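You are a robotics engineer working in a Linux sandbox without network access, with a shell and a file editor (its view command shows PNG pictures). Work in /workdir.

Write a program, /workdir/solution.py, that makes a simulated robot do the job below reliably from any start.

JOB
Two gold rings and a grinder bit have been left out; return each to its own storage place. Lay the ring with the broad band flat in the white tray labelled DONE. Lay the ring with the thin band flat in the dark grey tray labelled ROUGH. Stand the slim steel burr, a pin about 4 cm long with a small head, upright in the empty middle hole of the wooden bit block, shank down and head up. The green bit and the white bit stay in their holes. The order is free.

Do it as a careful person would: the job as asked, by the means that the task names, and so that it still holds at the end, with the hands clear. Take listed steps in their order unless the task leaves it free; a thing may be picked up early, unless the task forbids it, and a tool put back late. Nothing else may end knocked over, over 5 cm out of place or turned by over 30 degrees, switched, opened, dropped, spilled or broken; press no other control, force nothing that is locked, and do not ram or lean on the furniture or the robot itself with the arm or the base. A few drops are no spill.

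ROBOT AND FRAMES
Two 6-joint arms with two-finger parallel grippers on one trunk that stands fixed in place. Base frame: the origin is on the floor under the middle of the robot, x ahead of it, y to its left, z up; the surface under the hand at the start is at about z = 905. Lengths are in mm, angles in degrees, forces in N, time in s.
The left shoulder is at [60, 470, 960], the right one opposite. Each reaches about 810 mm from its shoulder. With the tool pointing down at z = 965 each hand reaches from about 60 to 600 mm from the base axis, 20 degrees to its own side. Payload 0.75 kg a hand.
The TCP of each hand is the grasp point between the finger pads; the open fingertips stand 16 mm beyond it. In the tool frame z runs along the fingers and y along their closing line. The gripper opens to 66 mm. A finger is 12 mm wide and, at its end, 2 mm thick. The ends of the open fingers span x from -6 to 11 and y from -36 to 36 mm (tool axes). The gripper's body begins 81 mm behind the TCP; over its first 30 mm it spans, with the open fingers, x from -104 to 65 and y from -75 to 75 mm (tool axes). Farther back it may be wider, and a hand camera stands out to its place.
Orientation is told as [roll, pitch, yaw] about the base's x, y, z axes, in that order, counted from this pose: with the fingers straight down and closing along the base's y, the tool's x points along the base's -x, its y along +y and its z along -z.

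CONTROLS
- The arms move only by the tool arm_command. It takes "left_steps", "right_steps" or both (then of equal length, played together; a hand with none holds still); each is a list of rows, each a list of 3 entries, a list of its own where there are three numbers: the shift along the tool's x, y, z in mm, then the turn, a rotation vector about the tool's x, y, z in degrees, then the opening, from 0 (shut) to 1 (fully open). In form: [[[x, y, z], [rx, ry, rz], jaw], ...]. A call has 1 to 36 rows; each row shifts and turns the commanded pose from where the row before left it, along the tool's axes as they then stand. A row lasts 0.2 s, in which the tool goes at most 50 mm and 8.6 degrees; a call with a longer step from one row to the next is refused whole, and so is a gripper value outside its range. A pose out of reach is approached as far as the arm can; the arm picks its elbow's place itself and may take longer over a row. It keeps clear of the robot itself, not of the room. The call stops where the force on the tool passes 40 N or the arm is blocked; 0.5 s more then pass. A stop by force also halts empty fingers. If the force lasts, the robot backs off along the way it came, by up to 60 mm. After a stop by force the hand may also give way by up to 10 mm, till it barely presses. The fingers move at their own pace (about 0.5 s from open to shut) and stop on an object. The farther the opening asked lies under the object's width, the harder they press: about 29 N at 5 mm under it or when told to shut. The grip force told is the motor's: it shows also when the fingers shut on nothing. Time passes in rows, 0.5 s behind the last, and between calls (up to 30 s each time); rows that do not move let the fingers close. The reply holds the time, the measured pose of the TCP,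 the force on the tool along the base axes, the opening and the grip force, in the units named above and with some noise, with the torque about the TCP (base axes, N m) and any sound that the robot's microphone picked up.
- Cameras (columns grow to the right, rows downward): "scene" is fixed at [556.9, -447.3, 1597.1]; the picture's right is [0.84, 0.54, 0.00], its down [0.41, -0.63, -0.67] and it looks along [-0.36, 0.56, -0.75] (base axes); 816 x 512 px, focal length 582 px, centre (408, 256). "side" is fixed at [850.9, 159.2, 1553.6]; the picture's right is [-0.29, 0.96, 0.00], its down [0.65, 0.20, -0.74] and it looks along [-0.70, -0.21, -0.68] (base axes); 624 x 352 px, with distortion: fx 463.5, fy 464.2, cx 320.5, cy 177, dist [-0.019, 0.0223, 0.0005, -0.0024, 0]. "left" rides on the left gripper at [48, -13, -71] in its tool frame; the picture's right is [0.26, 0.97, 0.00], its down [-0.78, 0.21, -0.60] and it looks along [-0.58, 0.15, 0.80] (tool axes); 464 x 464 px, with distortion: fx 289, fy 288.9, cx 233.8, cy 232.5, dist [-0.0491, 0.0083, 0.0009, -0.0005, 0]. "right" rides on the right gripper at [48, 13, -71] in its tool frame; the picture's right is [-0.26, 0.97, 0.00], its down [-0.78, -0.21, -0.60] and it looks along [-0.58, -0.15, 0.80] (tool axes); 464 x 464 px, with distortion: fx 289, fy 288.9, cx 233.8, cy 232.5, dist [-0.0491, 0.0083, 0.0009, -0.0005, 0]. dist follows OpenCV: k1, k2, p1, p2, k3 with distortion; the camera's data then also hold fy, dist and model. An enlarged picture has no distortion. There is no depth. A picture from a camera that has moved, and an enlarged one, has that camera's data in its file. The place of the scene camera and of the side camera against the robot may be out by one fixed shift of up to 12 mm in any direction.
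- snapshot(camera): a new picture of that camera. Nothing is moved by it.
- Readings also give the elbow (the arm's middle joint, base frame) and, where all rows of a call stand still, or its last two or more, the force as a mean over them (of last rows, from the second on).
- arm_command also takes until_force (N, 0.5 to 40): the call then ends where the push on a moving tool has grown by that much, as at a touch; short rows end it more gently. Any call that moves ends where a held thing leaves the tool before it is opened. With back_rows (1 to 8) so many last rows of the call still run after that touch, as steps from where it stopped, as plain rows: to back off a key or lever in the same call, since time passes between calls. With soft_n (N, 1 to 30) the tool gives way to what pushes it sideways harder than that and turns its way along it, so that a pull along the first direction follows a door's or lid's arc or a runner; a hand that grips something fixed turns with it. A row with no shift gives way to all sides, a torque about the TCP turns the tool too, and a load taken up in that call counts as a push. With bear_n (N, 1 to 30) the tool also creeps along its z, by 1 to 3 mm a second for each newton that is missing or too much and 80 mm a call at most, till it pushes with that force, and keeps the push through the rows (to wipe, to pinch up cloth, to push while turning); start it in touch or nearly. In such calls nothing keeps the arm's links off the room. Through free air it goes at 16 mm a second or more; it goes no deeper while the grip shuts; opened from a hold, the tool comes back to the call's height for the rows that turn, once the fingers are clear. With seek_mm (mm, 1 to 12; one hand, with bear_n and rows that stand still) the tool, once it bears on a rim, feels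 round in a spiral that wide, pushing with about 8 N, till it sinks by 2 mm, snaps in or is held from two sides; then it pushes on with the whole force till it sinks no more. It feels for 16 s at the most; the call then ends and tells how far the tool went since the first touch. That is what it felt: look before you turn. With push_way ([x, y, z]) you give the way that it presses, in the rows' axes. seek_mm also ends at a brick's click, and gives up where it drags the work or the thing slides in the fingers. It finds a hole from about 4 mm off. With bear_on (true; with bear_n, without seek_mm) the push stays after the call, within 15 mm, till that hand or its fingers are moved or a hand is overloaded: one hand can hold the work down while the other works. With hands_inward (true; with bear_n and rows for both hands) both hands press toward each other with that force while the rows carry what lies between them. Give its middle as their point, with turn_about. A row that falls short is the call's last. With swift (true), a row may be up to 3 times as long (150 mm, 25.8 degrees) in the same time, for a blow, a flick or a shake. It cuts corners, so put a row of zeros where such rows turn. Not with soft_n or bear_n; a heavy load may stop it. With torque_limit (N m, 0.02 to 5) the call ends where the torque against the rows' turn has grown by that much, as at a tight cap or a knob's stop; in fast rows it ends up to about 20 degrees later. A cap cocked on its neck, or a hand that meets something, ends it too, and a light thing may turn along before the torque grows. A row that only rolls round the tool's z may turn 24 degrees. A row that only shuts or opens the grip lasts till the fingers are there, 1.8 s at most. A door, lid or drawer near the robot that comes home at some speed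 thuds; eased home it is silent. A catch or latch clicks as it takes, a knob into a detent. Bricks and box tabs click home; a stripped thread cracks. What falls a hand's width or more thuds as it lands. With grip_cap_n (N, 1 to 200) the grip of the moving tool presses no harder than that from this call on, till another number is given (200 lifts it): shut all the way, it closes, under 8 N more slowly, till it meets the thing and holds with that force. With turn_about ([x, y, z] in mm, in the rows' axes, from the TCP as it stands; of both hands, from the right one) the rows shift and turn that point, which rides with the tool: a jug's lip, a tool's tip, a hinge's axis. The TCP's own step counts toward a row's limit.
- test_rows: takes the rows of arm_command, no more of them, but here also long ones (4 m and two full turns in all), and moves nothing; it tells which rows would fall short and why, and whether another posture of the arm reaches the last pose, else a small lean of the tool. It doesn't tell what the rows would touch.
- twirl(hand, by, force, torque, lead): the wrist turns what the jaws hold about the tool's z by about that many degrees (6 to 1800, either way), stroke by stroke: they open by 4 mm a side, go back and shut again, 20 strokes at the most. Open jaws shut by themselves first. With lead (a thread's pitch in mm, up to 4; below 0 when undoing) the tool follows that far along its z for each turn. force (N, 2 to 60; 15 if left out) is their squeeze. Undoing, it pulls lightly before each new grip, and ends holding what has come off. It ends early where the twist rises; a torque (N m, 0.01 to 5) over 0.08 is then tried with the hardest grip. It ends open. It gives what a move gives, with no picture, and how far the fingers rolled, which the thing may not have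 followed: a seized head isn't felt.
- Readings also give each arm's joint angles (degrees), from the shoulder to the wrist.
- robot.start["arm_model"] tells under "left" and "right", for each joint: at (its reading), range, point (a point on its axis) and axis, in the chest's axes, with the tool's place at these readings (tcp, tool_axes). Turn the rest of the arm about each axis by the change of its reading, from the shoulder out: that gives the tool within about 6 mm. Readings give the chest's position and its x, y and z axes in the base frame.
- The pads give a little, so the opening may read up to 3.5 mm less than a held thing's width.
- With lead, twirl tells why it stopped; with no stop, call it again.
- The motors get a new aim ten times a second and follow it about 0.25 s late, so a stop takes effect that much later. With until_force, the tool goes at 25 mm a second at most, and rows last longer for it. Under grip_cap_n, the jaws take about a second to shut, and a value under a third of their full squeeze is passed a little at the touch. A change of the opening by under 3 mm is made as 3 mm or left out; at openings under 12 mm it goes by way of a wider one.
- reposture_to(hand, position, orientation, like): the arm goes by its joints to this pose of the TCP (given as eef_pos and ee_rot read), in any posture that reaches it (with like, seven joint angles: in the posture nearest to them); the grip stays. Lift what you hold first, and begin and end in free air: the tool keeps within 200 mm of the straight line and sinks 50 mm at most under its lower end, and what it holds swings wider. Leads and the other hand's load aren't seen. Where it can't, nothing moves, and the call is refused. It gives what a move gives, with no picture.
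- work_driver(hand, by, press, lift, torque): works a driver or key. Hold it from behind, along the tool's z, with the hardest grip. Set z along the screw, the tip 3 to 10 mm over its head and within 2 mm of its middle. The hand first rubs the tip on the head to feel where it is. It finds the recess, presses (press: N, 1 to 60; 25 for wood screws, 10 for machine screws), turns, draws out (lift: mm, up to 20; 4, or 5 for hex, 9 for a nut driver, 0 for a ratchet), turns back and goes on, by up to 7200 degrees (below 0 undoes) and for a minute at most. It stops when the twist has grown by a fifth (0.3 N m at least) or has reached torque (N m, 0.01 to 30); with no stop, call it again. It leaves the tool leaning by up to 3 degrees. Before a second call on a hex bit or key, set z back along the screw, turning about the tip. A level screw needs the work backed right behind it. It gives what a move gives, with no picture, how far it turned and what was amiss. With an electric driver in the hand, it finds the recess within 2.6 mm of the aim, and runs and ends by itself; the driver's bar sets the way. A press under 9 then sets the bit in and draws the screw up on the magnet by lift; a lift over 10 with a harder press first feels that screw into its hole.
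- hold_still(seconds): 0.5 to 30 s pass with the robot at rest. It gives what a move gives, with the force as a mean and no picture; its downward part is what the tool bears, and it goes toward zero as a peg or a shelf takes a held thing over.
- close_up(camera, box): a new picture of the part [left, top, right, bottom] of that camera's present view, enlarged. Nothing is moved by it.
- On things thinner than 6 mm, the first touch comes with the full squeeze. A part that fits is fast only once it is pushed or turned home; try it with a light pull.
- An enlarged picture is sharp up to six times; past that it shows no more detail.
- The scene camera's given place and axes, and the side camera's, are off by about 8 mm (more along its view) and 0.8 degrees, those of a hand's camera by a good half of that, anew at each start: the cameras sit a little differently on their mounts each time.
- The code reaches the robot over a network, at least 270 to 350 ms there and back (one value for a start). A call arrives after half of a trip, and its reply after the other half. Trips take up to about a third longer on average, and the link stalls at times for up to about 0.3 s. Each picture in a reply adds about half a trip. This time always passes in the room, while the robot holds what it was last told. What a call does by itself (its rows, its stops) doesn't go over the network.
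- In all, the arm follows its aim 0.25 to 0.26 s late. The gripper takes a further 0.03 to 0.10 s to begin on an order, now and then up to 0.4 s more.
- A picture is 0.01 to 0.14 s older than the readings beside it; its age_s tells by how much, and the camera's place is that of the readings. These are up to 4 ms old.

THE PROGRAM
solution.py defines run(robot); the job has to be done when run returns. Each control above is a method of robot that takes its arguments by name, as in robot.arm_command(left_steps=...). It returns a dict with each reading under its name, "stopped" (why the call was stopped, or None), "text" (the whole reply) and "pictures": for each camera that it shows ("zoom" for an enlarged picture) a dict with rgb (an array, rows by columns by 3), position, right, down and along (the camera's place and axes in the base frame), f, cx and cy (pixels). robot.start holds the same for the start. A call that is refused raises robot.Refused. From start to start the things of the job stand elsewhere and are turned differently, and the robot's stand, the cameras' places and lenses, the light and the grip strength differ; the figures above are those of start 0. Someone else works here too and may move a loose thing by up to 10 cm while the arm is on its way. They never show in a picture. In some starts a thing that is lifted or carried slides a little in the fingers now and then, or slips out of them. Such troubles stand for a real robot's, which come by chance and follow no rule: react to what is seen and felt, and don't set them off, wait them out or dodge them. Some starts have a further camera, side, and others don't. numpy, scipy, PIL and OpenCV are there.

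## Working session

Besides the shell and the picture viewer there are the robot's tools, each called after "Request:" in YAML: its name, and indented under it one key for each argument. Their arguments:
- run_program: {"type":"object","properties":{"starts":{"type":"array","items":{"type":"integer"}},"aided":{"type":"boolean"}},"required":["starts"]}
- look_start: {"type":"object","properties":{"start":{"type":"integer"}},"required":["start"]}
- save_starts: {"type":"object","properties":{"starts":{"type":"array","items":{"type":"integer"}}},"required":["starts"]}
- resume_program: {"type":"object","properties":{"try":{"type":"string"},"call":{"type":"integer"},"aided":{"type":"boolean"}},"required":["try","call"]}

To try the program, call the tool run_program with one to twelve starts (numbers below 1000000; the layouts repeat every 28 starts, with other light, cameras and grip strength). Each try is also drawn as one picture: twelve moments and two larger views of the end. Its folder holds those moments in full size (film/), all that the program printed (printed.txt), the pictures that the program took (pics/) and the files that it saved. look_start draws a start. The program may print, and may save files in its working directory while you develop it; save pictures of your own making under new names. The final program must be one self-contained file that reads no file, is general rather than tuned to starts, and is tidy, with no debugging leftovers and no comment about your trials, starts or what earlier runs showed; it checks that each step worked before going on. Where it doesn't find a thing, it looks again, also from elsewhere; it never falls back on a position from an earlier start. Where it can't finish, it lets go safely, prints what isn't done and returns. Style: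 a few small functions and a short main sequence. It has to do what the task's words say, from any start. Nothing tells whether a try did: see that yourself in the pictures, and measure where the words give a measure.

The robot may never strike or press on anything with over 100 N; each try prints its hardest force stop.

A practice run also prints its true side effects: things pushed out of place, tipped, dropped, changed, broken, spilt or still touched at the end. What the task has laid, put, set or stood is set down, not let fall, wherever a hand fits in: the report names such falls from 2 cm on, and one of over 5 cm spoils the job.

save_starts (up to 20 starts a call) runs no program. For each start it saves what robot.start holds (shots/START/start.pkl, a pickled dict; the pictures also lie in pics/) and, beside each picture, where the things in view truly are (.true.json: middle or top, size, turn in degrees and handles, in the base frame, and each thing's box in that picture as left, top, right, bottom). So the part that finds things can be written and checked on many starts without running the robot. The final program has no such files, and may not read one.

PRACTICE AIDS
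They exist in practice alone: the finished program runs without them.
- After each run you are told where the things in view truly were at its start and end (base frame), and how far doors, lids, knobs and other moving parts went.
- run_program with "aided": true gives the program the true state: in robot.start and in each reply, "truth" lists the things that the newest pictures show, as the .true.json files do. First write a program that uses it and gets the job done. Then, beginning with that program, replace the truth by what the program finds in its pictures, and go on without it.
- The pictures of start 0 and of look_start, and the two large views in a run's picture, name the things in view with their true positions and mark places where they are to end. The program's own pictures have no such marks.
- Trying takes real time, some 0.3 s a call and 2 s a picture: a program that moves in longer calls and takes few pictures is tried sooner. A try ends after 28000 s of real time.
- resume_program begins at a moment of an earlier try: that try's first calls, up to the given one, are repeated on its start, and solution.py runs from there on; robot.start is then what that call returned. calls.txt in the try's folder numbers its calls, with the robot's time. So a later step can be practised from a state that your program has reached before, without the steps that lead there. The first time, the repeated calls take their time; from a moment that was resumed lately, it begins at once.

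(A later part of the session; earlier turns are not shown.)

```bash
cd /workdir && sed -n 1,420p solution.py
```

```text
"""Lay two rings in their trays and stand the steel burr in the bit block.

Things are found with the hand cameras. The arms are soft and their readings rough, so heights are felt
and the last millimetres are steered by sight. Lengths are in mm and angles in degrees; joints are in radians.
"""
import itertools
from collections import namedtuple
from contextlib import suppress

import cv2
import numpy as np
from scipy.optimize import least_squares
from scipy.spatial.transform import Rotation

BENCH = 905.0                        # height of the bench top
UP = np.array([0.0, 0.0, 1.0])
DOWN_POSE = np.diag([-1.0, 1.0, -1.0])
TIP = np.array([2.5, 0.0, 16.0])     # middle of the fingers' ends, tool frame
TIP_HALF = 5.0                       # half the width of a finger's end
FULL_OPEN = 66.0
JOINTS = [0, 1, 3, 4, 5, 6]          # the readings' entries that are real joints
SHOULDER = np.eye(6)[1]              # the joint that raises and lowers the whole arm
FRICTION = np.radians([0.15, 0.80, 0.36, 0.15, 0.2, 0.15])    # how far each joint trails its command


class Trouble(Exception):
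    """A step did not work out."""


# ---------------------------------------------------------------- geometry

def unit(v):
    return v / np.linalg.norm(v, axis=-1, keepdims=True)


def turn(vector):
    """Rotation matrix of a rotation vector."""
    return cv2.Rodrigues(np.radians(np.asarray(vector, float)))[0]


def turn_of(matrix):
    return Rotation.from_matrix(matrix).as_rotvec(degrees=True)


def way(heading):
    return np.array([np.cos(np.radians(heading)), np.sin(np.radians(heading)), 0.0])


def heading_of(v):
    return np.degrees(np.arctan2(v[1], v[0]))


def wrap(angle):
    return (angle + 180) % 360 - 180


def at_height(point, height):
    return np.array([point[0], point[1], BENCH + height])


def hit(place, rays, z):
    """Where rays from a place meet a level plane."""
    return place + rays * (z - place[..., 2:]) / rays[..., 2:]


def nearest_to(lines):
    """The point nearest to some lines, each given by a point and a direction."""
    across = [np.eye(3) - np.outer(ray, ray) for _, ray in lines]
    return np.linalg.solve(sum(across), sum(a @ point for a, (point, _) in zip(across, lines)))


def grid(us, vs):
    return np.stack(np.meshgrid(us, vs, indexing="ij"), -1)


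def tool_axes(heading, lean):
    """The fingers lean from straight down toward the heading; the camera is on their rear side."""
    return turn(heading * UP) @ turn([0, -lean, 0]) @ DOWN_POSE


def angles_of(axes):
    heading = heading_of(axes[:, 1]) - 90
    return np.array([heading, np.degrees(np.arctan2(axes[:, 2] @ way(heading), -axes[2, 2]))])


def pose_at(point, height, heading, lean=0.0):
    """A pose is the fingertips' place followed by the hand's heading and lean."""
    return np.r_[at_height(point, height), heading, lean]


def lifted(pose, height):
    return pose_at(pose, max(height, pose[2] - BENCH), *pose[3:])


def between(poses, pace, swing):
    """Steps of at most `pace` mm and `swing` degrees from the first pose through the others."""
    legs = [(a, b, max(np.linalg.norm((b - a)[:3]) / pace, np.linalg.norm((b - a)[3:]) / swing))
            for a, b in zip(poses, poses[1:])]
    return np.vstack([np.linspace(a, b, int(count) + 2)[1:] for a, b, count in legs])


def finger(opening, side, margin=0.0):
    """Corners of one finger, from the fingertips' middle, in tool axes."""
    sections = (TIP_HALF, 0, 2, margin), (12, 0, 9, -20), (27, 6, 24, -62), (27, 12, 40, -80)
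    return np.array([[x * (half + margin), side * (opening / 2 + y), z] for half, inner, outer, z in sections
                     for x in (-1, 1) for y in (inner - margin, outer + margin)])


# ---------------------------------------------------------------- pictures

def camera_axes(picture):
    return Rotation.from_matrix(np.array([picture["right"], picture["down"], picture["along"]]).T).as_matrix()


class View:
    """A hand's picture, with the hand's pose and the place and axes of the camera on it."""

    def __init__(self, picture, tcp, tool, mount):
        self.rgb, self.tcp, self.tool = picture["rgb"], tcp, tool
        self.place, self.axes = tcp + tool @ mount[0], tool @ mount[1]
        self.focal = np.array([picture["f"], picture.get("fy", picture["f"])])
        self.centre = np.array([picture["cx"], picture["cy"]])
        self.k1, self.k2 = picture.get("dist", [0, 0])[:2]
        self.free = np.ones(self.rgb.shape[:2], np.uint8)

    def pixels(self, points):
        d = (points - self.place) @ self.axes
        xy = d[..., :2] / np.maximum(d[..., 2:], 1.0)
        r2 = np.minimum((xy ** 2).sum(-1, keepdims=True), 2.0)
        return self.centre + self.focal * xy * (1 + self.k1 * r2 + self.k2 * r2 ** 2)

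    def cover(self, corners):
        """The part of the picture that a convex body takes up."""
        outline = np.clip(self.pixels(corners), -2e4, 2e4).astype(np.int32)
        return cv2.fillConvexPoly(np.zeros_like(self.free), cv2.convexHull(outline), 1)

    def hide(self, corners):
        """Mask a body, given from the fingertips in tool axes."""
        self.free = self.free & ~self.cover(self.tcp + (TIP + corners) @ self.tool.T)

    def sample(self, points):
        """Colours at a grid of points, and which of them are in sight."""
        uv = np.float32(self.pixels(points) - 0.5)
        rgb = cv2.remap(np.float32(self.rgb), uv, None, cv2.INTER_LINEAR, borderMode=cv2.BORDER_REPLICATE)
        return rgb, cv2.remap(self.free, uv, None, cv2.INTER_NEAREST) > 0


class Plan:
    """A view redrawn on a plane; unless told otherwise it is level, with rows along x and columns along y."""

    def __init__(self, view, middle, half, step, ways=np.eye(3)[:2]):
        half = np.broadcast_to(half, 2)
        self.middle, self.step, self.ways, self.origin = middle, step, ways, middle - half @ ways
        self.points = self.point(grid(*[np.arange(int(2 * h / step) + 1) for h in half]))
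        self.rgb, self.seen = view.sample(self.points)
        self.log = np.log(self.rgb + 8)

    def point(self, index):
        return self.origin + np.asarray(index) * self.step @ self.ways


def facing(view, middle, along, half, step=0.1):
    """A plan that faces the camera, with its rows running along a direction in space."""
    return Plan(view, middle, half, step, np.array([along, unit(np.cross(along, middle - view.place))]))


def blur(image, sigma):
    return cv2.GaussianBlur(np.asarray(image, np.float32), (0, 0), sigma)


def shrink(mask, radius):
    return cv2.erode(mask.astype(np.uint8), np.ones((2 * radius + 1,) * 2, np.uint8)) > 0


def peak(scores):
    """Sub-pixel index and value of a map's highest point."""
    index = np.array(np.unravel_index(np.argmax(scores), scores.shape))
    top, fine = scores[tuple(index)], index.astype(float)
    for axis, step in enumerate(np.eye(scores.ndim, dtype=int)):
        if 0 < index[axis] < scores.shape[axis] - 1:
            low, high = scores[tuple(index - step)], scores[tuple(index + step)]
            fine[axis] += 0.5 * (high - low) / max(2 * top - low - high, 1e-9)
    return fine, top


# ---------------------------------------------------------------- the arms

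class Chain:
    """Kinematics of one arm in the frame of its readings."""

    def __init__(self, start, name):
        model, chest = start["arm_model"][name], np.array(start["chest position"])
        self.home = np.radians(np.array(model["at"])[JOINTS])
        self.limits = np.radians(np.array(model["range"])[JOINTS])
        self.points = np.array(model["point"])[JOINTS] + chest
        self.axes = unit(np.array(model["axis"])[JOINTS])
        self.tcp = np.array(model["tcp"]) + chest
        self.tool = Rotation.from_matrix(np.array(model["tool_axes"]).T).as_matrix()

    def pose(self, joints):
        """TCP, tool axes and Jacobian."""
        rot, shift, axes, points = np.eye(3), np.zeros(3), [], []
        for axis, point, angle in zip(self.axes, self.points, joints - self.home):
            axes.append(rot @ axis)
            points.append(rot @ point + shift)
            rot = rot @ cv2.Rodrigues(axis * angle)[0]
            shift = points[-1] - rot @ point
        tcp, axes = rot @ self.tcp + shift, np.array(axes)
        return tcp, rot @ self.tool, np.vstack([np.cross(axes, tcp - np.array(points)).T, axes.T])

    def solve(self, tcp, axes, joints):
        """The posture nearest to `joints` that has this pose, or None."""
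        for _ in range(25):
            now, now_axes, jacobian = self.pose(joints)
            error = np.r_[tcp - now, np.radians(turn_of(axes @ now_axes.T))]
            if np.abs(error * [1, 1, 1, 300, 300, 300]).max() < 0.01:
                return joints
            step = np.linalg.lstsq(jacobian, error, rcond=None)[0]
            joints = joints + step / max(1.0, np.abs(step).max() / 0.3)
        return None

    def easy(self, joints):
        """Is the posture well inside the ranges, with neither elbow nor wrist straight?"""
        spare = np.minimum(joints - self.limits[:, 0], self.limits[:, 1] - joints)
        return np.degrees(spare).min() > 4 and np.degrees(joints[[2, 4]]).min() > 18


class Hand:
    """One arm with its camera. Places are those of the fingertips, corrected by the calibration."""

    def __init__(self, robot, name):
        self.robot, self.name, self.side = robot, name, 1 if name == "left" else -1
        self.chain = Chain(robot.start, name)
        self.shoulder = self.chain.points[1]
        self.bias, self.offset = np.eye(3), np.zeros(3)      # turn and shift from the readings to the bench
        self.drift = np.zeros(3)                             # shift from the readings to the last picture's data
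        self.sag, self.play = np.zeros(6), FRICTION          # what each joint lacks by weight and by friction
        self.read(robot.start)
        self.commanded, self.angles, self.aim, self.jaw = (self.tcp, DOWN_POSE), np.zeros(2), self.joints, FULL_OPEN
        self.picture = robot.start["pictures"][name]
        self.mount = self.given_mount = (self.read_axes.T @ (self.picture["position"] - self.tcp),
                                         self.read_axes.T @ camera_axes(self.picture))

    def call(self, control, **arguments):
        try:
            return getattr(self.robot, control)(**arguments)
        except self.robot.Refused as refusal:
            raise Trouble(f"{control} was refused: {refusal}") from None

    def read(self, reply):
        self.tcp = np.array(reply[self.name + "_eef_pos"])
        self.read_axes = Rotation.from_euler("xyz", reply[self.name + "_ee_rot"], degrees=True).as_matrix() @ DOWN_POSE
        self.joints = np.radians(np.array(reply[self.name + "_joint angles"])[JOINTS])
        self.opening = reply[self.name + "_opening"]

    @property
    def axes(self):
        return self.bias @ self.read_axes

    @property
    def tip(self):
        return self.tcp + self.drift + self.offset + self.axes @ TIP

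    @property
    def eye(self):
        return self.tip + self.axes @ (self.mount[0] - TIP)

    @property
    def pose(self):
        return np.r_[self.tip, self.angles]

    @property
    def holding(self):
        return self.jaw == 0 and self.opening > 0.7

    @property
    def shoulder_motion(self):
        """How the TCP shifts and turns with the shoulder."""
        return self.chain.pose(self.joints)[2] @ SHOULDER

    def posture(self, tip, axes, near):
        return self.chain.solve(tip - self.drift - self.offset - axes @ TIP, self.bias.T @ axes, near)

    def present_posture(self):
        return self.posture(self.tip, self.axes, self.joints)

    def route(self, poses):
        """The present posture and those that follow for these poses, as far as they are in reach."""
        path = [self.present_posture()]
        for pose in poses:
            joints = self.posture(pose[:3], tool_axes(*pose[3:]), path[-1])
            if joints is None:
                break
            path.append(joints)

    def reaches(self, *poses):
        steps = between([self.pose, *poses], 60.0, 12.0)
        path = self.route(steps)
        return len(path) > len(steps) and all(map(self.chain.easy, path[2:]))

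    def rows(self, postures):
        """The rows that lead through these postures, each with the pose that it commands."""
        tcp, axes = self.commanded
        for goal, goal_axes, _ in map(self.chain.pose, postures):
            count = int(max(np.linalg.norm(goal - tcp) / 45, np.linalg.norm(turn_of(axes.T @ goal_axes)) / 8)) + 1
            for left in range(count, 0, -1):
                shift, spin = axes.T @ (goal - tcp) / left, turn_of(axes.T @ goal_axes) / left
                tcp, axes = tcp + axes @ shift, axes @ turn(spin)
                yield [shift.tolist(), spin.tolist(), self.jaw / FULL_OPEN], (tcp, axes)

    def send(self, postures):
        rows = list(self.rows(postures))
        for start in range(0, len(rows), 36):
            steps, poses = zip(*rows[start:start + 36])
            reply = self.call("arm_command", **{self.name + "_steps": list(steps)})
            self.read(reply)
            self.commanded = poses[-1]
            if reply["stopped"]:
                self.commanded, self.aim = (self.tcp, self.read_axes), self.joints
                self.angles = self.angles + wrap(angles_of(self.axes) - self.angles)
                raise Trouble(f"the {self.name} arm {reply['stopped']}")

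    def move(self, goal, pace=30.0):
        """A straight move through free air. Each joint is led by what it trails, which the move also learns."""
        steps = between([self.pose, goal], pace, 5.5)
        path = self.route(steps)
        if len(path) <= len(steps):
            raise Trouble(f"the {self.name} arm does not reach {goal[:3].round()}")
        ways = np.clip(np.degrees(np.diff(path, axis=0)) * len(steps) / 0.15, -1, 1)
        led = list(path[1:] + self.sag + ways * self.play)
        self.angles, self.aim = goal[3:], path[-1] + self.sag
        self.send(led + [led[-1], self.aim])
        miss = path[-1] - self.present_posture()
        self.sag = np.clip(self.sag + 0.3 * miss, -0.03, 0.03)
        self.play = np.clip(self.play + 0.3 * miss * ways[-1], 0.5 * FRICTION, 1.8 * FRICTION)

    def shift(self, by, pace):
        self.move(self.pose + np.r_[by, 0, 0], pace)

    def nod(self, level):
        """Rise to a level by the shoulder alone, so that friction keeps the other joints put."""
        rate = self.shoulder_motion[2]
        step, lead = (level - self.tip[2]) / rate, np.sign(rate) * self.play
        self.aim = self.aim + SHOULDER * (self.present_posture() + self.sag + step - self.aim)
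        self.send([self.aim + SHOULDER * (lead - left * step) for left in (0.75, 0.5, 0.25, 0, 0)] + [self.aim])

    def touch(self, level, step=2.5, depth=20.0):
        """Sink by the shoulder in short steps until the hand rests on something, or is `depth` under the level.

        Friction also halts the arm for some steps, so a halt must last longer at the outset and high over the level.
        """
        down = -SHOULDER / self.shoulder_motion[2]
        lead, lowest, still = np.sign(down) * self.play, self.tip[2], -2
        self.aim = self.aim - lead / 2
        while self.tip[2] > level - depth and still < np.interp(self.tip[2] - level, [1.5, 4.5], [2, 6]):
            self.aim = self.aim + step * down
            self.send([self.aim + lead] * 2)
            lowest, still = (self.tip[2], 0) if self.tip[2] < lowest - 0.4 * step else (lowest, still + 1)

    def ease(self):
        """Take the push off what the hand rests on."""
        self.aim = self.aim + SHOULDER * (self.present_posture() + self.sag - self.aim)
        self.send([self.aim])

    def settle(self):
        self.send([self.aim] * 3)

    def grip(self, opening):
        self.jaw = opening
        self.settle()

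    def reading_of(self, picture):
        """The TCP and the tool's axes when a picture was taken."""
        tool = camera_axes(picture) @ self.given_mount[1].T
        return picture["position"] - tool @ self.given_mount[0], tool

    def view_of(self, picture):
        """The picture with its camera placed by the calibration and the fingers masked."""
        tcp, tool = self.reading_of(picture)
        view = View(picture, tcp + self.offset, self.bias @ tool, self.mount)
        for side in (-1, 1):
            view.hide(finger(self.opening, side, 0.6))
        return view

    def shoot(self, box=None):
        reply = self.call("close_up", camera=self.name, box=box) if box else self.call("snapshot", camera=self.name)
        picture = reply["pictures"]["zoom" if box else self.name]
        self.drift = self.reading_of(picture)[0] - self.tcp
        return picture

    def close_up(self, point, half):
        """A view that shows `half` mm to each side of the point."""
        whole = View(self.picture, self.tip - self.axes @ TIP, self.axes, self.mount)
        size, distance = np.array(whole.rgb.shape[1::-1]), (point - whole.place) @ whole.axes[:, 2]
        reach = np.clip(half * whole.focal[0] / distance, size.min() / 12, size.min() / 2)
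        middle = np.clip(whole.pixels(point), reach, size - reach)
        return self.view_of(self.shoot(np.r_[middle - reach, middle + reach].round().astype(int).tolist()))


# ---------------------------------------------------------------- calibration

def calibrate_mount(hand, views):
    """Place the camera in the tool frame by where it sees the fingertips, which alone are dark in all views."""
    flat = grid(np.arange(-25, 25, 0.1), np.arange(-55, 55, 0.1))
    points = np.concatenate([flat, np.full_like(flat[..., :1], TIP[2])], -1)
    grey = np.max([view.sample(view.tcp + points @ view.tool.T)[0].mean(-1) for view in views], 0)
    dark, lines = grey < np.percentile(grey, [5, 60]) @ [0.65, 0.35], []
    for side in (-1, 1):
        _, labels, sizes, _ = cv2.connectedComponentsWithStats(np.uint8(dark & (side * flat[..., 1] > 10)))
        own = points[labels == 1 + np.argmax(sizes[1:, cv2.CC_STAT_AREA])]
        corner = own[np.argmax(own @ [1, -0.6 * side, 0])]
        lines.append((TIP + [TIP_HALF, side * hand.opening / 2, 0], unit(corner - hand.mount[0])))
    hand.mount = nearest_to(lines), hand.mount[1]


def texture(view):
    """The bench's fine pattern, seen from above, and where that is valid."""
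    plan = Plan(view, [400, 0, BENCH], (200, 500), 1.0)
    grey = plan.log.mean(-1)
```

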